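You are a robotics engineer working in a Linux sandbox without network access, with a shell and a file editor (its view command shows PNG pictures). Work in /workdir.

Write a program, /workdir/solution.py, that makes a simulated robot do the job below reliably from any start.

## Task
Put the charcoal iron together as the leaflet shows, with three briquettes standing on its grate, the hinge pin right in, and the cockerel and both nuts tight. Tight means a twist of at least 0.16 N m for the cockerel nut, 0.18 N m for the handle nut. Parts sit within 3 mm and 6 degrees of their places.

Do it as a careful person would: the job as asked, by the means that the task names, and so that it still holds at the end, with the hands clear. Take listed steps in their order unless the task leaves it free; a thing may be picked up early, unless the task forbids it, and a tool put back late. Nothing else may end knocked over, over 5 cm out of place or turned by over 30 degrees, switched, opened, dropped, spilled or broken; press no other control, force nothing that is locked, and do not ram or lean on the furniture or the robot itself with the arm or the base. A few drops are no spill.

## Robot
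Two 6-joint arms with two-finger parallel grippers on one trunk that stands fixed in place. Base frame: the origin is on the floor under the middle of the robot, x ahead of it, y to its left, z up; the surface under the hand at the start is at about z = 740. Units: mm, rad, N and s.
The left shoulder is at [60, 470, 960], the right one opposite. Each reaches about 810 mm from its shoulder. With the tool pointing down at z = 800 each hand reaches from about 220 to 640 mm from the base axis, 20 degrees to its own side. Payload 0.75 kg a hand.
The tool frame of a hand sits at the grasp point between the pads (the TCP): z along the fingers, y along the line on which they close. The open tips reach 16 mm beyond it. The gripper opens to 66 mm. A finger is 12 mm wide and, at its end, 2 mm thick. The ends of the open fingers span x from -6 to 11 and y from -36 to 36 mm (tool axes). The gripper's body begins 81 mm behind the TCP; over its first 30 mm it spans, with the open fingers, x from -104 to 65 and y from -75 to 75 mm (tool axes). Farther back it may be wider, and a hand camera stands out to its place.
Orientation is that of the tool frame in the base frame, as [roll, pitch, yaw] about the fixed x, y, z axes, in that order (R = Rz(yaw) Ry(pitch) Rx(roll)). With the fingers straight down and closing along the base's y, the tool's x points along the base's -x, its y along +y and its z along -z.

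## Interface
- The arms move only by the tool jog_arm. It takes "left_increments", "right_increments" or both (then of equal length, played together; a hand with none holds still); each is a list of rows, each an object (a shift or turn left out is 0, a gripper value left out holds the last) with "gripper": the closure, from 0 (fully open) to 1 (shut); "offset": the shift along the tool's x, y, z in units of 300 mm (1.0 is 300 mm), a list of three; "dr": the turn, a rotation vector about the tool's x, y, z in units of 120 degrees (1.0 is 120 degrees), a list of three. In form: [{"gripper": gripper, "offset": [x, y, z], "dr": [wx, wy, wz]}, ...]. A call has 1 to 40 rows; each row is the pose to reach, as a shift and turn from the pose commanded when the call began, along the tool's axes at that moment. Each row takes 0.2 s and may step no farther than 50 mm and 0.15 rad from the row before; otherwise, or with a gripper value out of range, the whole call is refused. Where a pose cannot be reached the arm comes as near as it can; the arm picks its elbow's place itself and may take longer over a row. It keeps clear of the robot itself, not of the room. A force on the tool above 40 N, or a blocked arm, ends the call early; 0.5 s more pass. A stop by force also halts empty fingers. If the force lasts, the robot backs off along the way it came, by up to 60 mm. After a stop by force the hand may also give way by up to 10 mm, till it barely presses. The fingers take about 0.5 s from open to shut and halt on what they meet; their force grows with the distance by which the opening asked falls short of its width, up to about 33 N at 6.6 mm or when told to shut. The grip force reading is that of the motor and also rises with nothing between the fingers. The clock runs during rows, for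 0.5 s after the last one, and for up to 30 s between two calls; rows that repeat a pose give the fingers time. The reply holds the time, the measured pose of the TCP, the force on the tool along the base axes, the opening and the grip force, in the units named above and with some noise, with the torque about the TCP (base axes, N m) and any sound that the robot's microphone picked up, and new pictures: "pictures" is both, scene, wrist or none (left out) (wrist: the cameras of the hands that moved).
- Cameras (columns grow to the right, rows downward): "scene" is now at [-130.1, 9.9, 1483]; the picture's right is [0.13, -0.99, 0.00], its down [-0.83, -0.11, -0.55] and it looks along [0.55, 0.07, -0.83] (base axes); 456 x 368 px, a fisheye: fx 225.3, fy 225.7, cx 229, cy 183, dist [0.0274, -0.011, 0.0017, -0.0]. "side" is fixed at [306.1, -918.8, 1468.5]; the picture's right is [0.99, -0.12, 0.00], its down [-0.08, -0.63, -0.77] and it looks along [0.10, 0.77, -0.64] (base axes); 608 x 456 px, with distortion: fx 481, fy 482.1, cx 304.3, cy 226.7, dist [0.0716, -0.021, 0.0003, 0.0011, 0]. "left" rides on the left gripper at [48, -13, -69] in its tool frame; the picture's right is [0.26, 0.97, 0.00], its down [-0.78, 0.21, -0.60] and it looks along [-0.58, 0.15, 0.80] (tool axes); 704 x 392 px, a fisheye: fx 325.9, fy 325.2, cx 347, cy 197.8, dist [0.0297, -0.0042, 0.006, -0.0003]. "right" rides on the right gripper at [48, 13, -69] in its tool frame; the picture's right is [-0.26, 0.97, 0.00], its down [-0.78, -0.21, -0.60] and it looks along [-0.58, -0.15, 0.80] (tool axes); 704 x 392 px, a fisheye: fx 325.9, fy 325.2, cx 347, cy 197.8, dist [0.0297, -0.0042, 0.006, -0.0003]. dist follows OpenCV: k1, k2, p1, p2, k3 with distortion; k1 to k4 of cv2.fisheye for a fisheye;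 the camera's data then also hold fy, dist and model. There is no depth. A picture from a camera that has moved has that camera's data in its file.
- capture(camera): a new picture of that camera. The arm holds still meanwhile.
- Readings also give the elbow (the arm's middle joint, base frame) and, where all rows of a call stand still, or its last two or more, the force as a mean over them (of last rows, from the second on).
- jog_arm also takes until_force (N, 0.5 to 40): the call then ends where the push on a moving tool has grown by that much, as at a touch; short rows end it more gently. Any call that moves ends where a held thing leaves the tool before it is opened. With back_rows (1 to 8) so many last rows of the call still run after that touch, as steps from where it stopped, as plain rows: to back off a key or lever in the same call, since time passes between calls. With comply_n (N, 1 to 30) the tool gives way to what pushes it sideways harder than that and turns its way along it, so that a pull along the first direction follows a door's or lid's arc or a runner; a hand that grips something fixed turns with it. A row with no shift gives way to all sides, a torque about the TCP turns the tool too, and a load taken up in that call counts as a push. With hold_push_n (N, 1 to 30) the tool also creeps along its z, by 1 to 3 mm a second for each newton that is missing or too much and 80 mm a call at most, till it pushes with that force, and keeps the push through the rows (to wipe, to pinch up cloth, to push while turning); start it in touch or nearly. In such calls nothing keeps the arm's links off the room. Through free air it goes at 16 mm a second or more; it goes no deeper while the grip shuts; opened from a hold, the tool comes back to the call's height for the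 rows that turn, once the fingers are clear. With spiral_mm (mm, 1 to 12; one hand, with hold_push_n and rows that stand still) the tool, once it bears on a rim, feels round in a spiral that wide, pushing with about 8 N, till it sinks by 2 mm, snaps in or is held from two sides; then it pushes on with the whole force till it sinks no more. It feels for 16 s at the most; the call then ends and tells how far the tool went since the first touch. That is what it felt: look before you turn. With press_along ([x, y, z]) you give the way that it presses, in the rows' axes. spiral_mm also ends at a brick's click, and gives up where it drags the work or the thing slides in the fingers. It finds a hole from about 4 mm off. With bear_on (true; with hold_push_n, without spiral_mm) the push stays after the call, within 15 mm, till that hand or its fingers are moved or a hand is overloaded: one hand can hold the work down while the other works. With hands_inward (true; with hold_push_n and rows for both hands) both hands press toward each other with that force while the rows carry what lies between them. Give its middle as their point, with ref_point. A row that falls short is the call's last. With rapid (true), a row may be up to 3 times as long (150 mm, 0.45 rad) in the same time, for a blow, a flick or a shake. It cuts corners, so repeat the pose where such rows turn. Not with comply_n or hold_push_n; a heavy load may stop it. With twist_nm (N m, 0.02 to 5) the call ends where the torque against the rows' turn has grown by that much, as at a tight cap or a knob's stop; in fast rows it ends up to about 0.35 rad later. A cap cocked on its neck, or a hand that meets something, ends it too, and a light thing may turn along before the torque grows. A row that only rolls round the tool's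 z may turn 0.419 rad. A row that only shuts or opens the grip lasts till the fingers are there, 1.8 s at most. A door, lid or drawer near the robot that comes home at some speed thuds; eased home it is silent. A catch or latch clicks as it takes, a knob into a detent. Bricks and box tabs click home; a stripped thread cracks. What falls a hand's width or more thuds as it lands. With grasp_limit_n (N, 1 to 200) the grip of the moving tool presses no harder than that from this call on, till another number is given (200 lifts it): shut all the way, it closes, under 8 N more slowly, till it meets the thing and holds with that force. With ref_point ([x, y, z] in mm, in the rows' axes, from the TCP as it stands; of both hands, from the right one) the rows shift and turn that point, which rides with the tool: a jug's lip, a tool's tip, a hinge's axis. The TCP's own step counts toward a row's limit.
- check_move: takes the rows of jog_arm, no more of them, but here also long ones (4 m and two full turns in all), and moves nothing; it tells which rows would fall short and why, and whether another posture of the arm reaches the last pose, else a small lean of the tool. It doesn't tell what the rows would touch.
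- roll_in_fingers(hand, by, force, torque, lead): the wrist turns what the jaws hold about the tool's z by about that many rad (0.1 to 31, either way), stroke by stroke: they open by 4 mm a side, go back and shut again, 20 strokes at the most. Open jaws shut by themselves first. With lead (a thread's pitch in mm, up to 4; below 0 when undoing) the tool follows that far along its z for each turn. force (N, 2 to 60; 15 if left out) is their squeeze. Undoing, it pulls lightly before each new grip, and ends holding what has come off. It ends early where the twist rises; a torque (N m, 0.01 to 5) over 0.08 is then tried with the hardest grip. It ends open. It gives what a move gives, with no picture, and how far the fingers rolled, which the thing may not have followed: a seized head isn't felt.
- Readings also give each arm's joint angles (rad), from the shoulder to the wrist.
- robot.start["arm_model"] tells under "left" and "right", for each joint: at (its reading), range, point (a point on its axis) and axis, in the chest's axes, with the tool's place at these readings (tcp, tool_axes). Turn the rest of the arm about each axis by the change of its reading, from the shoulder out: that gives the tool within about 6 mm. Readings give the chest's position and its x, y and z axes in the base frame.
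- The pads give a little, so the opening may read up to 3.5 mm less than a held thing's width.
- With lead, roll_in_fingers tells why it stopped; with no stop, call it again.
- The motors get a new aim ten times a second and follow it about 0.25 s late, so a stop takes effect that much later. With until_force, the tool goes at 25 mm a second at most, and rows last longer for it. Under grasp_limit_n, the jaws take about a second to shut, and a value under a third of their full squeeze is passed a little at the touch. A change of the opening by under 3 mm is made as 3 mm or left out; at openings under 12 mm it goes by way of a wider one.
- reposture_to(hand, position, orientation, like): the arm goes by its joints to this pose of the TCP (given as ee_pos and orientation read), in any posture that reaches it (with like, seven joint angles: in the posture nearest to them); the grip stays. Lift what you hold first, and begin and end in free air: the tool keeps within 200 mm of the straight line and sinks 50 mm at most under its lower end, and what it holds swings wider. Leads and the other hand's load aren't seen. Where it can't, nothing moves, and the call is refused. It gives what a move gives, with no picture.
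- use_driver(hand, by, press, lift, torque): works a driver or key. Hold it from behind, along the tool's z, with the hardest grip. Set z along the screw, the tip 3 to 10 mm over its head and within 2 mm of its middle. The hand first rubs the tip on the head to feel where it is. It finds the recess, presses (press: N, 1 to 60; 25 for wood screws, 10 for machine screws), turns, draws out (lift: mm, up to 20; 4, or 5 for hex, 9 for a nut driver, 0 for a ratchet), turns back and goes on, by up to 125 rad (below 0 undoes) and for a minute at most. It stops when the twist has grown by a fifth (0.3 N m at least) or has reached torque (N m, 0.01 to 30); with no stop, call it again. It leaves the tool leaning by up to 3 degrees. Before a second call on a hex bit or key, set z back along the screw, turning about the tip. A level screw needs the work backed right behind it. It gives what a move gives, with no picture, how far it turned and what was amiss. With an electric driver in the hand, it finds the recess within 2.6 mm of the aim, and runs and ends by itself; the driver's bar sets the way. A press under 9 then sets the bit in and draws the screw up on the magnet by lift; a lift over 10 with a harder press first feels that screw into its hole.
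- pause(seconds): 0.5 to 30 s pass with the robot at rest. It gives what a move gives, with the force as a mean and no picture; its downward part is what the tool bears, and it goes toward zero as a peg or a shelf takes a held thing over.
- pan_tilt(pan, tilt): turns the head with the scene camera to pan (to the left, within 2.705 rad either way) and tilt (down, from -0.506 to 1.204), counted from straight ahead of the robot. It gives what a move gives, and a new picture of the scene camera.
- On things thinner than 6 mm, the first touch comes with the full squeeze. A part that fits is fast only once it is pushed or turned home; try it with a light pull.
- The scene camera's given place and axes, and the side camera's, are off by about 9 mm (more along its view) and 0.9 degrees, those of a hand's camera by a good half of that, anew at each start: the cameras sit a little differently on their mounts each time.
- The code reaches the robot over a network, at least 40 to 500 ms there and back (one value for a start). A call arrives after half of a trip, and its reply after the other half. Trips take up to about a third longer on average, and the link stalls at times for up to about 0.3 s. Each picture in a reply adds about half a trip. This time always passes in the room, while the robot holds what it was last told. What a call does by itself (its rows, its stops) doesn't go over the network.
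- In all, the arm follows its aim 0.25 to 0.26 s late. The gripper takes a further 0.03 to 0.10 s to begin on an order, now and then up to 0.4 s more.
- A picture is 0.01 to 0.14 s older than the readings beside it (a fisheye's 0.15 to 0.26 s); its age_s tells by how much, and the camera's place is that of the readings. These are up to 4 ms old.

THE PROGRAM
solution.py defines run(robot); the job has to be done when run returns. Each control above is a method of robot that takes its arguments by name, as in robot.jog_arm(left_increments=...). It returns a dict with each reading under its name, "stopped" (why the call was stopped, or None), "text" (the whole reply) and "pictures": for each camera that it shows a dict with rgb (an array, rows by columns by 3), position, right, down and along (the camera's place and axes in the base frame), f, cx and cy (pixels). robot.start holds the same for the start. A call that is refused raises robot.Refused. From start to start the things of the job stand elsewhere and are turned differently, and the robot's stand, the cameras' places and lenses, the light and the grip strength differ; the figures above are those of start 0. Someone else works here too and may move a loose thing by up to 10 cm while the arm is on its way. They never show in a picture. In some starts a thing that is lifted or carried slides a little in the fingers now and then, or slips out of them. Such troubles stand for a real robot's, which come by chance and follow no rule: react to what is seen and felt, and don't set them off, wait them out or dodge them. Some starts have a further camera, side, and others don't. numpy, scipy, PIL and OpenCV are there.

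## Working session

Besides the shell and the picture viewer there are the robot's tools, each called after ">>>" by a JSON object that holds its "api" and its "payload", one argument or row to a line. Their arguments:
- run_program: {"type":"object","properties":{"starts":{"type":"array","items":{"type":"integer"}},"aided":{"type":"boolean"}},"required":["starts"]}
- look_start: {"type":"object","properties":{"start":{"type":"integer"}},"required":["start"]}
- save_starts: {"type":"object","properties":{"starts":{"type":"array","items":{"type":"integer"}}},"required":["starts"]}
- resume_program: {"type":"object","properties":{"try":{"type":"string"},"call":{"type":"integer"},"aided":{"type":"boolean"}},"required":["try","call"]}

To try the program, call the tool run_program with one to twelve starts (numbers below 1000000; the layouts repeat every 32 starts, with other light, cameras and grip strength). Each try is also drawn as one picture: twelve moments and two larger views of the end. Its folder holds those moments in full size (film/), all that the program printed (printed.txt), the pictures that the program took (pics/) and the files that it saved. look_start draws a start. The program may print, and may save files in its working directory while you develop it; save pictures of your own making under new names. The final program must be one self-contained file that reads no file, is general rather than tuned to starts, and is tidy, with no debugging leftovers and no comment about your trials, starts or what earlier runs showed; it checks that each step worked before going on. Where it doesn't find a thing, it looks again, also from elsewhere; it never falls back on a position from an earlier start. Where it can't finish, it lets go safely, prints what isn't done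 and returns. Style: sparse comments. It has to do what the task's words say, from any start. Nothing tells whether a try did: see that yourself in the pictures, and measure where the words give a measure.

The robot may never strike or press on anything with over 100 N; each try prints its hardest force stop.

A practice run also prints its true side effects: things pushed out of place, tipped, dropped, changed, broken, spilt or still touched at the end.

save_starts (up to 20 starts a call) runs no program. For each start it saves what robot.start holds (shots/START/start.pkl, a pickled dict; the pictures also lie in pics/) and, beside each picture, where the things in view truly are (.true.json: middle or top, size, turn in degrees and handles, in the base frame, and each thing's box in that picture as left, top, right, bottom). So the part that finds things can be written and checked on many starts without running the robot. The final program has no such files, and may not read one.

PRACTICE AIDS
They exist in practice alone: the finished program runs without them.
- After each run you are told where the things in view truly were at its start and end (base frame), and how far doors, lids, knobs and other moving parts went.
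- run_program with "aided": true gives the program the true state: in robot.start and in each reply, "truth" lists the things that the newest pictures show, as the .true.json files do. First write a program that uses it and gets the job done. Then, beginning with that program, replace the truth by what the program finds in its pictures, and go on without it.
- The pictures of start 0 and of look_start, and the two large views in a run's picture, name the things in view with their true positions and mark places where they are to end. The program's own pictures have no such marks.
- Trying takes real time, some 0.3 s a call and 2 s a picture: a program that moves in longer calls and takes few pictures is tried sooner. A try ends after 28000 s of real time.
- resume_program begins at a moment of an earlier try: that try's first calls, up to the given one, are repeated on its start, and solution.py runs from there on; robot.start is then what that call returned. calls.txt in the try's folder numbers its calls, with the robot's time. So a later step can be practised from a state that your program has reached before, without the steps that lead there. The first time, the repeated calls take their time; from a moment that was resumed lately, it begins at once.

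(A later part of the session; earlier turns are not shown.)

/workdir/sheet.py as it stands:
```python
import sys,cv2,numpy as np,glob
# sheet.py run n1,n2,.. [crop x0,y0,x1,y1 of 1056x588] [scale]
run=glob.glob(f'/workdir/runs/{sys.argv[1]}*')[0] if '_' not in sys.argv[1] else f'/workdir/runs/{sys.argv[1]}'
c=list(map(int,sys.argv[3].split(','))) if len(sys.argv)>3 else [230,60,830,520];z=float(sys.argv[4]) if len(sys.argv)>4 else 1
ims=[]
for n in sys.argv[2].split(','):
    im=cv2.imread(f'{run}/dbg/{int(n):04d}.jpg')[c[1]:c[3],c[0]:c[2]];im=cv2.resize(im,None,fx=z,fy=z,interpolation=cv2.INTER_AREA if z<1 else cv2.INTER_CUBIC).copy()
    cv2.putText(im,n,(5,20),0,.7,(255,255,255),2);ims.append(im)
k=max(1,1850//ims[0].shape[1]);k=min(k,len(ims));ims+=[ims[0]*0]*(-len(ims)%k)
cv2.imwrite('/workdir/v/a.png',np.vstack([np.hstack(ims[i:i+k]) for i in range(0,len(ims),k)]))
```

```bash
cd /workdir; cat src/e_arm.py; sed -n '/^38[0-9] /,/^49[0-9] /p' runs/028_start119/trace.txt | cut -c1-200 | head -130
```

```text
# The arms. Their six joints are the waist, shoulder, elbow, forearm roll, wrist pitch and wrist roll.

LOW = np.array([-1.9, -1.815, 0.035, -3.054, 0.15, -3.054])
HIGH = np.array([1.9, 1.2217, 3.1067, 3.054, 2.199, 3.054])
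# With these limits the left elbow stays under the shelf on the wall
STOOPED = np.array([-1.9, 0.04, 0.035, -3.054, 0.15, -3.054])
PARKED = np.array([0.1, 0.14, 1.35, 0, 1.95, 0])
UPPER_ARM, CRANK, FOREARM, HAND = np.hypot(300, 59.55), np.arctan2(59.55, 300), 300.0, 199.8
OPEN = 66.0
DOWN = turn(Y, 180)
PAD = shift(3.4, 0, 10)
DRAG = np.array([0.08, 0.2, 0.18, 0.1, 0.13, 0.14]) * DEG


def shoulder(side):
    return np.array([60.0, -470.0 * side, 960.0])


def forward(side, q):
    a = np.moveaxis(np.asarray(q), -1, 0) / DEG
    return (frame(shoulder(side)) @ turn(Z, side * a[0]) @ turn(Y, a[1]) @ shift(59.55, 0, 300) @ turn(Y, a[2] - 90)
            @ shift(FOREARM) @ turn(X, side * a[3]) @ turn(Y, a[4]) @ turn(X, side * a[5]) @ shift(HAND) @ turn(Y, 90))


def span(weight):
    """How far the wrist may go from the shoulder. Farther out, a load makes the joints' friction read as a blow."""
    return UPPER_ARM + FOREARM - 6 - 150 * weight ** 2


def inverse(side, T, weight=0.0):
    """The joints for tool poses, and how far (rad) they are from a limit, negative beyond it."""
    w = T[..., :3, 3] - T[..., :3, 2] * HAND - shoulder(side)
    waist, r = np.arctan2(w[..., 1], w[..., 0]), np.hypot(w[..., 0], w[..., 1])
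    spare = span(weight) - norm(w, axis=-1)
    d = np.clip(norm(w, axis=-1), 30, UPPER_ARM + FOREARM - 3)
    rise = np.arctan2(r, w[..., 2])
    upper = rise - np.arccos((UPPER_ARM ** 2 + d * d - FOREARM ** 2) / (2 * UPPER_ARM * d))
    pitch = np.arctan2(UPPER_ARM * np.cos(upper) - d * np.cos(rise), d * np.sin(rise) - UPPER_ARM * np.sin(upper))
    M = turn(Y, -pitch / DEG) @ turn(Z, -waist / DEG) @ T @ turn(Y, -90)
    q = np.stack([side * waist, upper - CRANK, pitch + np.pi / 2 - upper + CRANK,
                  side * np.arctan2(M[..., 1, 0], -M[..., 2, 0]), np.arccos(np.clip(M[..., 0, 0], -1, 1)),
                  side * np.arctan2(M[..., 0, 1], M[..., 0, 2])], -1)
    return q, np.minimum(np.minimum(q - LOW, HIGH - q).min(-1), spare / 100)


def drawn_in(side, T, weight):
    """Tool poses, shifted level toward the shoulder as far as it takes to keep the arm well bent."""
    w = T[..., :3, 3] - T[..., :3, 2] * HAND - shoulder(side)
    excess = norm(w[..., :2], axis=-1) - np.sqrt(np.maximum((span(weight) - 12) ** 2 - w[..., 2] ** 2, 1))
    return frame(-np.maximum(excess, 0)[..., None] * unit(w * [1, 1, 0])) @ T


def attitude(yaw=0.0, lean=0.0, toward=0.0):
    """A tool that points down, turned by yaw and then leant so that its fingers point toward a heading."""
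    return turn(Z, toward) @ turn(Y, -np.asarray(lean)) @ turn(Z, np.asarray(yaw) - toward) @ DOWN


def eased(n):
    t = np.arange(1, n + 1) / n
    return t - 0.4 * np.sin(2 * np.pi * t) / (2 * np.pi)


class Arm:
    """One arm. Its joints truly stand at the readings plus the offsets, which the filter finds."""

    def __init__(self, robot, name, slot):
        self.robot, self.name, self.side = robot, name, 1 if name == "right" else -1
        self.slot, self.mount_slot = slice(slot, slot + 6), slice(slot + 6, slot + 12)
        self.low = LOW if name == "right" else STOOPED
        self.offsets, self.sense, self.drag = np.zeros(6), np.zeros(6), DRAG.copy()
        self.doubt = np.diag(np.r_[np.zeros(6), 0.3 * DRAG] ** 2)
        self.held, self.width, self.opening, self.halted = None, 0.0, OPEN, False
        self.unlearn()
        self.take(robot.start)
        self.lose_step()
        self.read_at_picture = self.read
        self.mount = inv(self.reading) @ camera_pose(robot.start["pictures"][name])

    def take(self, reply):
        def value(key):
            return np.array(reply[f"{self.name}_{key}"])

        self.reply = reply
        self.reading = frame(value("ee_pos"), Rotation.from_euler("xyz", value("orientation")).as_matrix())
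        self.read = inverse(self.side, self.reading)[0]
        self.gap, self.force = float(value("finger_gap")), value("wrist_force")
        return reply

    @property
    def joints(self):
        return self.read + self.offsets

    @property
    def pose(self):
        return forward(self.side, self.joints)

    @property
    def weight(self):
        return self.held.kind.weight if self.held else 0.0

    @property
    def emptied(self):
        """Whether the fingers have lost what they held."""
        return bool(self.held) and self.gap < min(self.width - 3, 3)

    @property
    def wrist(self):
        """The roll that the tool was last sent to, in degrees."""
        return self.side * self.goal[5] / DEG

    @property
    def goal(self):
        """The joints that the arm was last sent to."""
        return self.target + self.offsets

    def jacobian(self, q):
        return untwist(inv(forward(self.side, q)) @ forward(self.side, q + 1e-5 * np.eye(6))).T / 1e-5

    def solve(self, T, weight=0.0):
        q, slack = inverse(self.side, T, weight)
        return q, np.minimum(slack, np.minimum(q - self.offsets - self.low, HIGH - q + self.offsets).min(-1))

    def lags(self, q):
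        """How far the soft joints come to rest from their aims: by weight and, either way, by friction."""
        reach = norm((carry(forward(self.side, q), -110 * Z) - shoulder(self.side))[..., :2], axis=-1)
        elbow = UPPER_ARM * np.sin(q[..., 1] + CRANK)
        own = np.stack([reach + 0.8 * elbow, reach - elbow], -1) @ np.eye(6)[1:3] * DEG / 600
        load = np.stack([reach, reach - elbow], -1) @ np.eye(6)[1:3] * self.weight * DEG / 400
        return self.sag + own + load, self.drag + abs(own + 0.3 * load) * [0, 0.5, 0.25, 0, 0, 0]

    def play(self, path, opening=None, rest=0, pictures="none", **options):
        """Runs through a path of joints, aiming past them by their lag, and lets the arm rest for some rows."""
        aims, place, targets = [self.aim], self.read, np.asarray(path) - self.offsets
        self.sense = np.zeros(6)
        for self.target, sag, drag in zip(targets, *self.lags(targets)):
            moving = abs(self.target - place) > 0.04 * DEG
            self.sense = np.where(moving, np.sign(self.target - place), self.sense)
            place = np.where(moving, self.target, place)
            aim = np.where(self.sense != 0, self.target - sag + self.sense * drag, aims[-1])
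            aim = np.clip(aim, LOW - 0.05 * np.eye(6)[4], HIGH)
            move = untwist(inv(forward(self.side, aims[-1])) @ forward(self.side, aim))
            aims += list(np.linspace(aims[-1], aim, int(max(norm(move[:3]) / 46, norm(move[3:]) / 0.112)) + 2)[1:])
        while len(aims) > 1:
            T, self.aim, aims = forward(self.side, aims[:23]), aims[:23][-1], aims[22:]
            last = len(aims) < 2
            self.send(inv(T[0]) @ T[1:], opening, rest * last, pictures=pictures if last else "none", **options)
            if self.halted:
                break

    def send(self, moves, opening=None, rest=0, **options):
        rows = [{"offset": (s[:3] / 300).tolist(), "dr": (s[3:] / (120 * DEG)).tolist()} for s in untwist(moves)]
        rows += rows[-1:] * rest
        if opening is not None:
            self.opening = opening
            rows = [dict(row, gripper=1 - opening / OPEN) for row in rows]
        reply = self.take(self.robot.jog_arm(**{self.name + "_increments": rows}, **options))
        self.halted = bool(reply["stopped"]) or "out of reach" in reply["text"]
        if self.halted or {"hold_push_n", "comply_n"} & set(options):
            self.lose_step()
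        return reply

    def lose_step(self):
        """A call that ends early or gives way leaves the commanded pose known only roughly."""
        self.target, self.aim, self.in_step = self.read, self.read - self.lags(self.read)[0], False

    def regain_step(self):
        if self.in_step:
            return
        self.aim = np.clip(self.read - self.lags(self.read)[0], LOW + 0.02, HIGH - 0.02)
        T = forward(self.side, self.aim)
        self.take(self.robot.reposture_to(
            hand=self.name, position=T[:3, 3].tolist(), like=np.insert(self.aim, 2, 0).tolist(),
            orientation=Rotation.from_matrix(T[:3, :3]).as_euler("xyz").tolist()))
        self.target, self.in_step = self.read, True

    def unlearn(self):
        """The sag changes with the posture and the load."""
        self.sag = np.zeros(6)
        self.doubt[:6] = self.doubt[:, :6] = 0
        self.doubt[:6, :6] = np.diag((np.array([0.1, 0.3, 0.35, 0.2, 0.3, 0.2]) * DEG) ** 2)

    def between(self, a, b, step, straight=False):
        """Joints on the way from a to b, near enough to one another to be rows."""
        T = forward(self.side, a + np.outer(np.linspace(0, 1, 11), b - a))
        moves = untwist(inv(T[:-1]) @ T[1:])
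        t = eased(int(14 * max(norm(moves[:, :3], axis=1).max() / step, norm(moves[:, 3:], axis=1).max() / 0.105)) + 1)
        if straight and abs(b - a).max() < 1:
            return inverse(self.side, blend(T[0], T[-1], t))[0]
        return a + np.outer(t, b - a)

    def glide(self, T, step=12, opening=None, rest=2, **options):
        """Moves the tool in a straight line."""
        start = forward(self.side, self.goal)
        move = untwist(inv(start) @ T)
        n = int(max(norm(move[:3]) / step, norm(move[3:]) / 0.08)) + 1
        self.play(self.solve(blend(start, T, np.arange(1, n + 1) / n))[0], opening, rest, **options)

    def roll(self, degrees, pace=23, rest=2, **options):
        """Turns the last joint alone, by so many degrees a row."""
        n = int(abs(degrees) / pace) + 1
        change = self.side * degrees * DEG * np.eye(6)[5]
        self.aim, self.target = self.aim + change, self.target + change
        self.send(turn(Z, degrees * np.arange(1, n + 1) / n), rest=rest, **options)

    def miss(self, point=PAD):
        """How far a point of the tool is from where it was sent, in the robot's axes."""
        return (forward(self.side, self.goal) @ point - self.pose @ point)[:3, 3]

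    def tune(self):
        """Learns the joints' sag and drag from where the last move, a free one, has ended."""
        moved = self.sense != 0
        J = self.jacobian(self.joints)
        back = np.linalg.inv(J)
        noise = back @ spread(0.3, 0.08) @ back.T + np.eye(6) * (0.04 * DEG) ** 2
        H = np.c_[np.eye(6), -np.diag(self.sense)][moved]
        self.doubt[:6, :6] += 0.3 * noise + np.diag((np.array([0, 0.03, 0.03, 0, 0, 0]) * DEG) ** 2)
        gain = np.linalg.solve(H @ self.doubt @ H.T + noise[moved][:, moved], H @ self.doubt).T
        change = gain @ (self.read - self.target)[moved]
        self.sag, self.drag = self.sag + change[:6], np.maximum(self.drag + change[6:], 0)
        self.doubt -= gain @ H @ self.doubt
        self.sense = np.zeros(6)

    def grip(self, opening, **options):
        """Moves the fingers alone."""
        self.opening = opening
        return self.take(self.robot.jog_arm(**{self.name + "_increments": [{"gripper": 1 - opening / OPEN}]}, **options))
380 971s look r hinge pin:0.58/1.00[ 0.3  0.2 -0.2][-0.2 -0.4 -4.4]
382 974s reached r gap25.7 F[-5. -1.  4.] [0.7 0.6 0.4]
383 975s close r gap14.8 F[-5. -2.  2.] w16
384 978s look r hinge pin:0.53/0.90[ 0.3 -0.1  0.7][ 0.2 -7.  -2. ]
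384 978s == CK 6 cpu104
384 978s plan hinge pin[ 429. -427.  813.] r1@[ 429. -427.] r1@[ 358. -206.]
387 990s look r lid:- hinge pin:0.44/0.89[0.9 0.  0.1][-0.9 -6.  -4.1]
388 995s look r lid:0.51/0.46[2.4 0.5 2.8][ 0.1  1.  -0.1] hinge pin:0.43/0.90[ 0.   0.3 -0.4][-0.4 -4.9 -2.6]
389 999s look r lid:0.48/0.62[ 2.  -0.4  1.5][0.3 1.1 0.3] hinge pin:0.47/0.90[ 0.3 -0.   0.3][ 0.3  1.3 -3.4]
392 1006s look r hinge pin:0.46/0.89[-0.8 -0.1  0.6][0.4 9.3 1.8]
393 1008s approach r gap14.8 F[11.  7. -3.] [-0.4  0.  -0.8]
394 1010s slide r gap14.8 F[15.  8. -2.] 83.0 [-5.7 -0.1 -3.5] 5.6
395 1015s felt r gap14.8 F[ 1. -1.  1.] 83.0 [-4.6  0.7 -1.6] 5.0
396 1020s felt r gap14.8 F[-6. -6. -0.] 83.0 [-4.1  0.3 -0.9] 4.0
397 1022s !! Trying again: the hinge pin stuck 87 mm from its seat
397 1022s == CK 6 cpu106
397 1022s plan hinge pin[ 459. -188.  828.] r2@[ 459. -188.] r2@[ 357. -205.]
398 1025s look r lid:- hinge pin:0.54/0.88[-2.5  0.1 -0.4][ 1.1 15.9 -0.1]
399 1030s look r lid:0.51/0.46[0.4 0.9 1.1][ 0.3  0.2 -0.2] hinge pin:0.38/0.89[-0.2  0.  -0.5][-0.2  0.3 -1.1]
400 1034s look r lid:0.48/0.60[0.2 0.3 0.8][0.2 0.5 0.1] hinge pin:0.44/0.89[ 0.1  0.  -0.2][-0.6 -0.1  0.2]
403 1041s look r hinge pin:0.47/0.89[ 0.3 -0.2  0. ][-0.5  0.1 -0.2]
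404 1043s approach r gap14.8 F[11.  7. -3.] [-0.5  0.2 -0.2]
405 1044s slide r gap14.8 F[14.  8. -2.] 83.0 [-5.2  0.2 -1.6] 5.1
406 1049s felt r gap15.1 F[-3. -3.  1.] 83.0 [-4.6  1.4 -0.9] 4.4
407 1055s felt r gap14.8 F[-5. -4.  1.] 83.0 [-0.8  0.5  0.3] 0.7
408 1056s slide r gap14.8 F[10.  6. -4.] 73.1 [-1.6  1.2  0.5] 1.4
409 1058s slide r gap14.8 F[10.  6. -4.] 63.2 [-1.3  0.4  0.4] 1.2
410 1060s slide r gap14.8 F[10.  7. -3.] 53.4 [-1.6  0.9  1. ] 1.4
411 1062s slide r gap14.8 F[10.  6. -4.] 43.5 [-1.8  1.6  0.8] 1.5
412 1063s slide r gap14.8 F[10.  6. -5.] 33.6 [-2.1  2.   1.3] 1.8
413 1065s slide r gap14.8 F[10.  6. -4.] 23.8 [-3.   2.1  1.4] 2.6
414 1067s slide r gap14.8 F[10.  6. -3.] 13.9 [-4.   1.5  0.4] 3.7
415 1072s felt r gap14.8 F[-6. -4. -1.] 13.9 [-0.9  0.9 -0.2] 0.7
416 1074s slide r gap14.8 F[11.  5. -4.] 4.0 [-5.5  1.5 -0.7] 5.2
417 1079s felt r gap14.8 F[-4. -5. -1.] 4.0 [-2.2  0.2  0.4] 2.4
420 1083s bear r gap14.8 F[10.  6. -3.] -0.1 [-6.3  1.5 -1.4]
423 1087s == CK 6 cpu107
424 1088s look r hinge pin:0.37/0.47[11.8 -3.7  4. ][ 0.7 -9.7  0.5]
424 1088s seated hinge pin[ 428. -196.  828.] [ -3.7 -72.4   0.1] [ 0.1 -0.   1.6] score0.37 n336 share0.47
425 1094s look r hinge pin:-
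425 1094s seated hinge pin[ 356. -205.  828.] [0. 0. 0.] [0. 0. 0.] score0.24 n298 share0.71
427 1102s look r hinge pin:0.33/0.60[-3.2 -5.4 -0.6][-1.5 -0.3  0.2]
427 1102s seated hinge pin[ 358. -208.  826.] [-2.5 -1.2 -0.8] [ 0.3 -0.  -0.4] score0.33 n274 share0.60
427 1102s == CK 7 cpu111
427 1102s plan cockerel[ 339. -569.  748.] r0@[ 339. -569.] r0@[ 370. -540.] r40@[ 370. -540.] r60@[ 370. -540.] r0@[ 370. -540.] r0@[319.  -9.]
428 1110s look r cockerel:0.64/1.00[ 0.5 -0.3 -0.1][ 0.2 -0.2  2.8]
429 1112s look r cockerel:0.61/1.00[-0.1 -1.1 -0.2][-0.8 -0.  -0. ]
430 1114s look r cockerel:0.61/1.00[ 0.1 -0.7  0.1][-0.3  0.1  0.5]
432 1116s reached r gap46.0 F[-2.  1.  3.] [-0.2  0.4 -0.6]
433 1118s close r gap34.6 F[-5.  2.  4.] w35.5
434 1120s look r cockerel:0.61/0.96[-2.4 -0.6  0.8][ 0.6  4.7 -1.5]
434 1120s == CK 7 cpu112
434 1120s plan cockerel[ 336. -567.  802.] r1@[ 336. -567.] r1@[ 370. -540.] r40@[ 370. -540.] r60@[ 370. -540.] r0@[ 370. -540.] r0@[319.  -9.]
435 1126s look r cockerel:0.57/0.97[-0.5  0.3  0.1][ 1.8  0.9 -3.1]
439 1132s bear r gap34.6 F[-10.   2.  16.] -0.2 [-1.9  0.3 -3.3]
442 1138s look r cockerel:0.59/1.00[ 0.1  0.1 -0.4][-0.1 -0.   0.5]
442 1138s == CK 7 cpu113
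442 1138s plan cockerel[ 372. -541.  748.] r40@[ 372. -541.] r60@[ 370. -540.] r0@[ 370. -540.] r0@[319.  -9.]
445 1151s look r cockerel:0.59/1.00[ 0.2 -1.9  0.5][-0.2 -0.3  0.4]
446 1153s look r cockerel:0.55/1.00[ 0.3 -1.1  0.3][-0.2 -0.4  0.9]
447 1155s look r cockerel:0.51/1.00[ 0.  -0.4  0.2][0.6 0.  0.5]
449 1158s reached r gap46.0 F[-1.  0.  4.] [-0.2  0.2 -0.8]
450 1159s close r gap35.6 F[-6. -0.  8.] w35.5
451 1161s look r cockerel:0.52/0.95[-4.8 -1.9  1.8][-1.3  8.8  2.9]
451 1161s == CK 7 cpu115
451 1161s plan cockerel[ 373. -538.  804.] r40@[ 373. -538.] r61@[ 520. -480.] r0@[ 520. -480.] r0@[319.  -9.]
453 1172s look r cockerel:0.54/0.92[ 1.2 -1.6  1.8][-4.  -2.5 -1.7]
457 1178s bear r gap34.8 F[-7. -2. 10.] 0.4 [-1.5  0.  -3.9]
460 1183s look r cockerel:0.43/0.47[1.9 1.8 0.3][ 0.2  1.8 -5.9]
460 1183s == CK 7 cpu117
460 1183s plan cockerel[ 520. -484.  767.] r0@[ 520. -484.] r0@[319.  -9.]
462 1192s look r cockerel:0.53/1.00[-1.5 -0.4  1.5][0.2 2.  5.8]
463 1194s look r cockerel:0.48/0.97[-1.4 -0.   0.4][-0.3  0.3  0.3]
464 1196s look r cockerel:0.45/0.95[-0.1 -0.   0.7][0.3 0.4 0. ]
466 1199s reached r gap17.4 F[0. 1. 2.] [1.2 0.1 0.3]
467 1200s close r gap7.8 F[2. 0. 7.] w7
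468 1202s look r cockerel:0.47/0.83[ 0.  -0.2  1.6][-0.   2.7 -0.2]
468 1202s == CK 7 cpu118
468 1202s plan cockerel[ 521. -483.  823.] r1@[ 521. -483.] r3@[319.  -9.]
471 1217s look r lid:0.46/0.49[-1.9  0.3 -2.5][0.2 0.1 0.1] cockerel:0.47/0.81[ 3.1  0.  -1.3][ 0.5 -3.8  0.2]
472 1220s look r lid:0.60/0.61[ 0.  -0.1 -0.3][-0.2 -0.2 -0. ] cockerel:0.49/0.84[-0.1  0.  -0. ][-0.5 -0.1 -1.1]
473 1224s look r lid:0.46/0.66[0.6 0.5 0.1][-0.4  0.3 -0.3] cockerel:0.47/0.82[-0.3  0.3 -1. ][ 0.4 -0.3  0.6]
476 1233s look r cockerel:0.56/0.73[ 1.2  0.2 -5. ][ 0.5 -2.9  0.4]
477 1234s approach r gap7.5 F[-5. -9.  3.] [-3.6 -0.3 -3.1]
478 1236s slide r gap7.5 F[ 7.  8. 14.] 7.4 [-6.4 -1.8 -8.1] 8.1
479 1241s felt r gap7.5 F[ -5. -10.   6.] 7.4 [-2.7 -0.1 -4.9] 8.0
480 1246s felt r gap7.5 F[ -6. -11.   5.] 7.4 [-0.9 -0.5 -4.9] 7.9
481 1248s !! Trying again: the cockerel did not go on its stud
481 1248s == CK 7 cpu119
481 1248s plan cockerel[317.  -9. 874.] r4@[317.  -9.] r4@[319. -10.]
482 1250s look r lid:0.52/0.53[-0.5  0.  -0.6][-0.1 -0.3  0.2] cockerel:0.58/0.74[-3.4 -0.2  1.7][-0.3  5.5 -0.1]
483 1253s look r lid:0.42/0.46[-0.1  0.  -0.1][ 0.  -0.1  0.1] cockerel:0.54/0.73[ 0.1  0.  -0.8][-0.1 -0.5 -0. ]
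484 1255s look r lid:0.43/0.43[ 0.  -0.1 -0.2][ 0.1 -0.1  0.1] cockerel:0.55/0.74[ 0.  -0.1 -0.4][-0.2 -0.2  0. ]
485 1257s approach r gap7.5 F[ 0. -1.  8.] [-0.1  0.2 -3. ]
486 1258s slide r gap7.8 F[ 4.  5. 15.] 7.4 [-3.  -2.3 -8.2] 8.2
487 1264s felt r gap7.8 F[ -5. -10.   4.] 7.4 [-1.9 -1.4 -5.2] 8.4
488 1269s felt r gap7.8 F[ -5. -10.   3.] 7.4 [-1.5 -1.7 -5. ] 8.4
489 1270s !! Trying again: the cockerel did not go on its stud
489 1270s == CK 7 cpu121
489 1270s plan cockerel[319. -10. 875.] r1@[319. -10.] r1@[319. -10.]
490 1273s look r lid:0.50/0.53[ 0.2  0.4 -0.4][ 0.  -0.1 -0.1] cockerel:0.42/0.83[-3.1  0.5  1.6][0.7 4.8 0.1]
```

```bash
cd /workdir; export OMP_NUM_THREADS=1; python3 sheet.py 028_start119 384,387,388,389,392,398,403,424,425,427 0,0,1056,588 .58; cp v/a.png v/b.png; python3 sheet.py 028_start119 468,471,472,473,476,482 0,0,1056,588 .87
```

```text
(no output)
```

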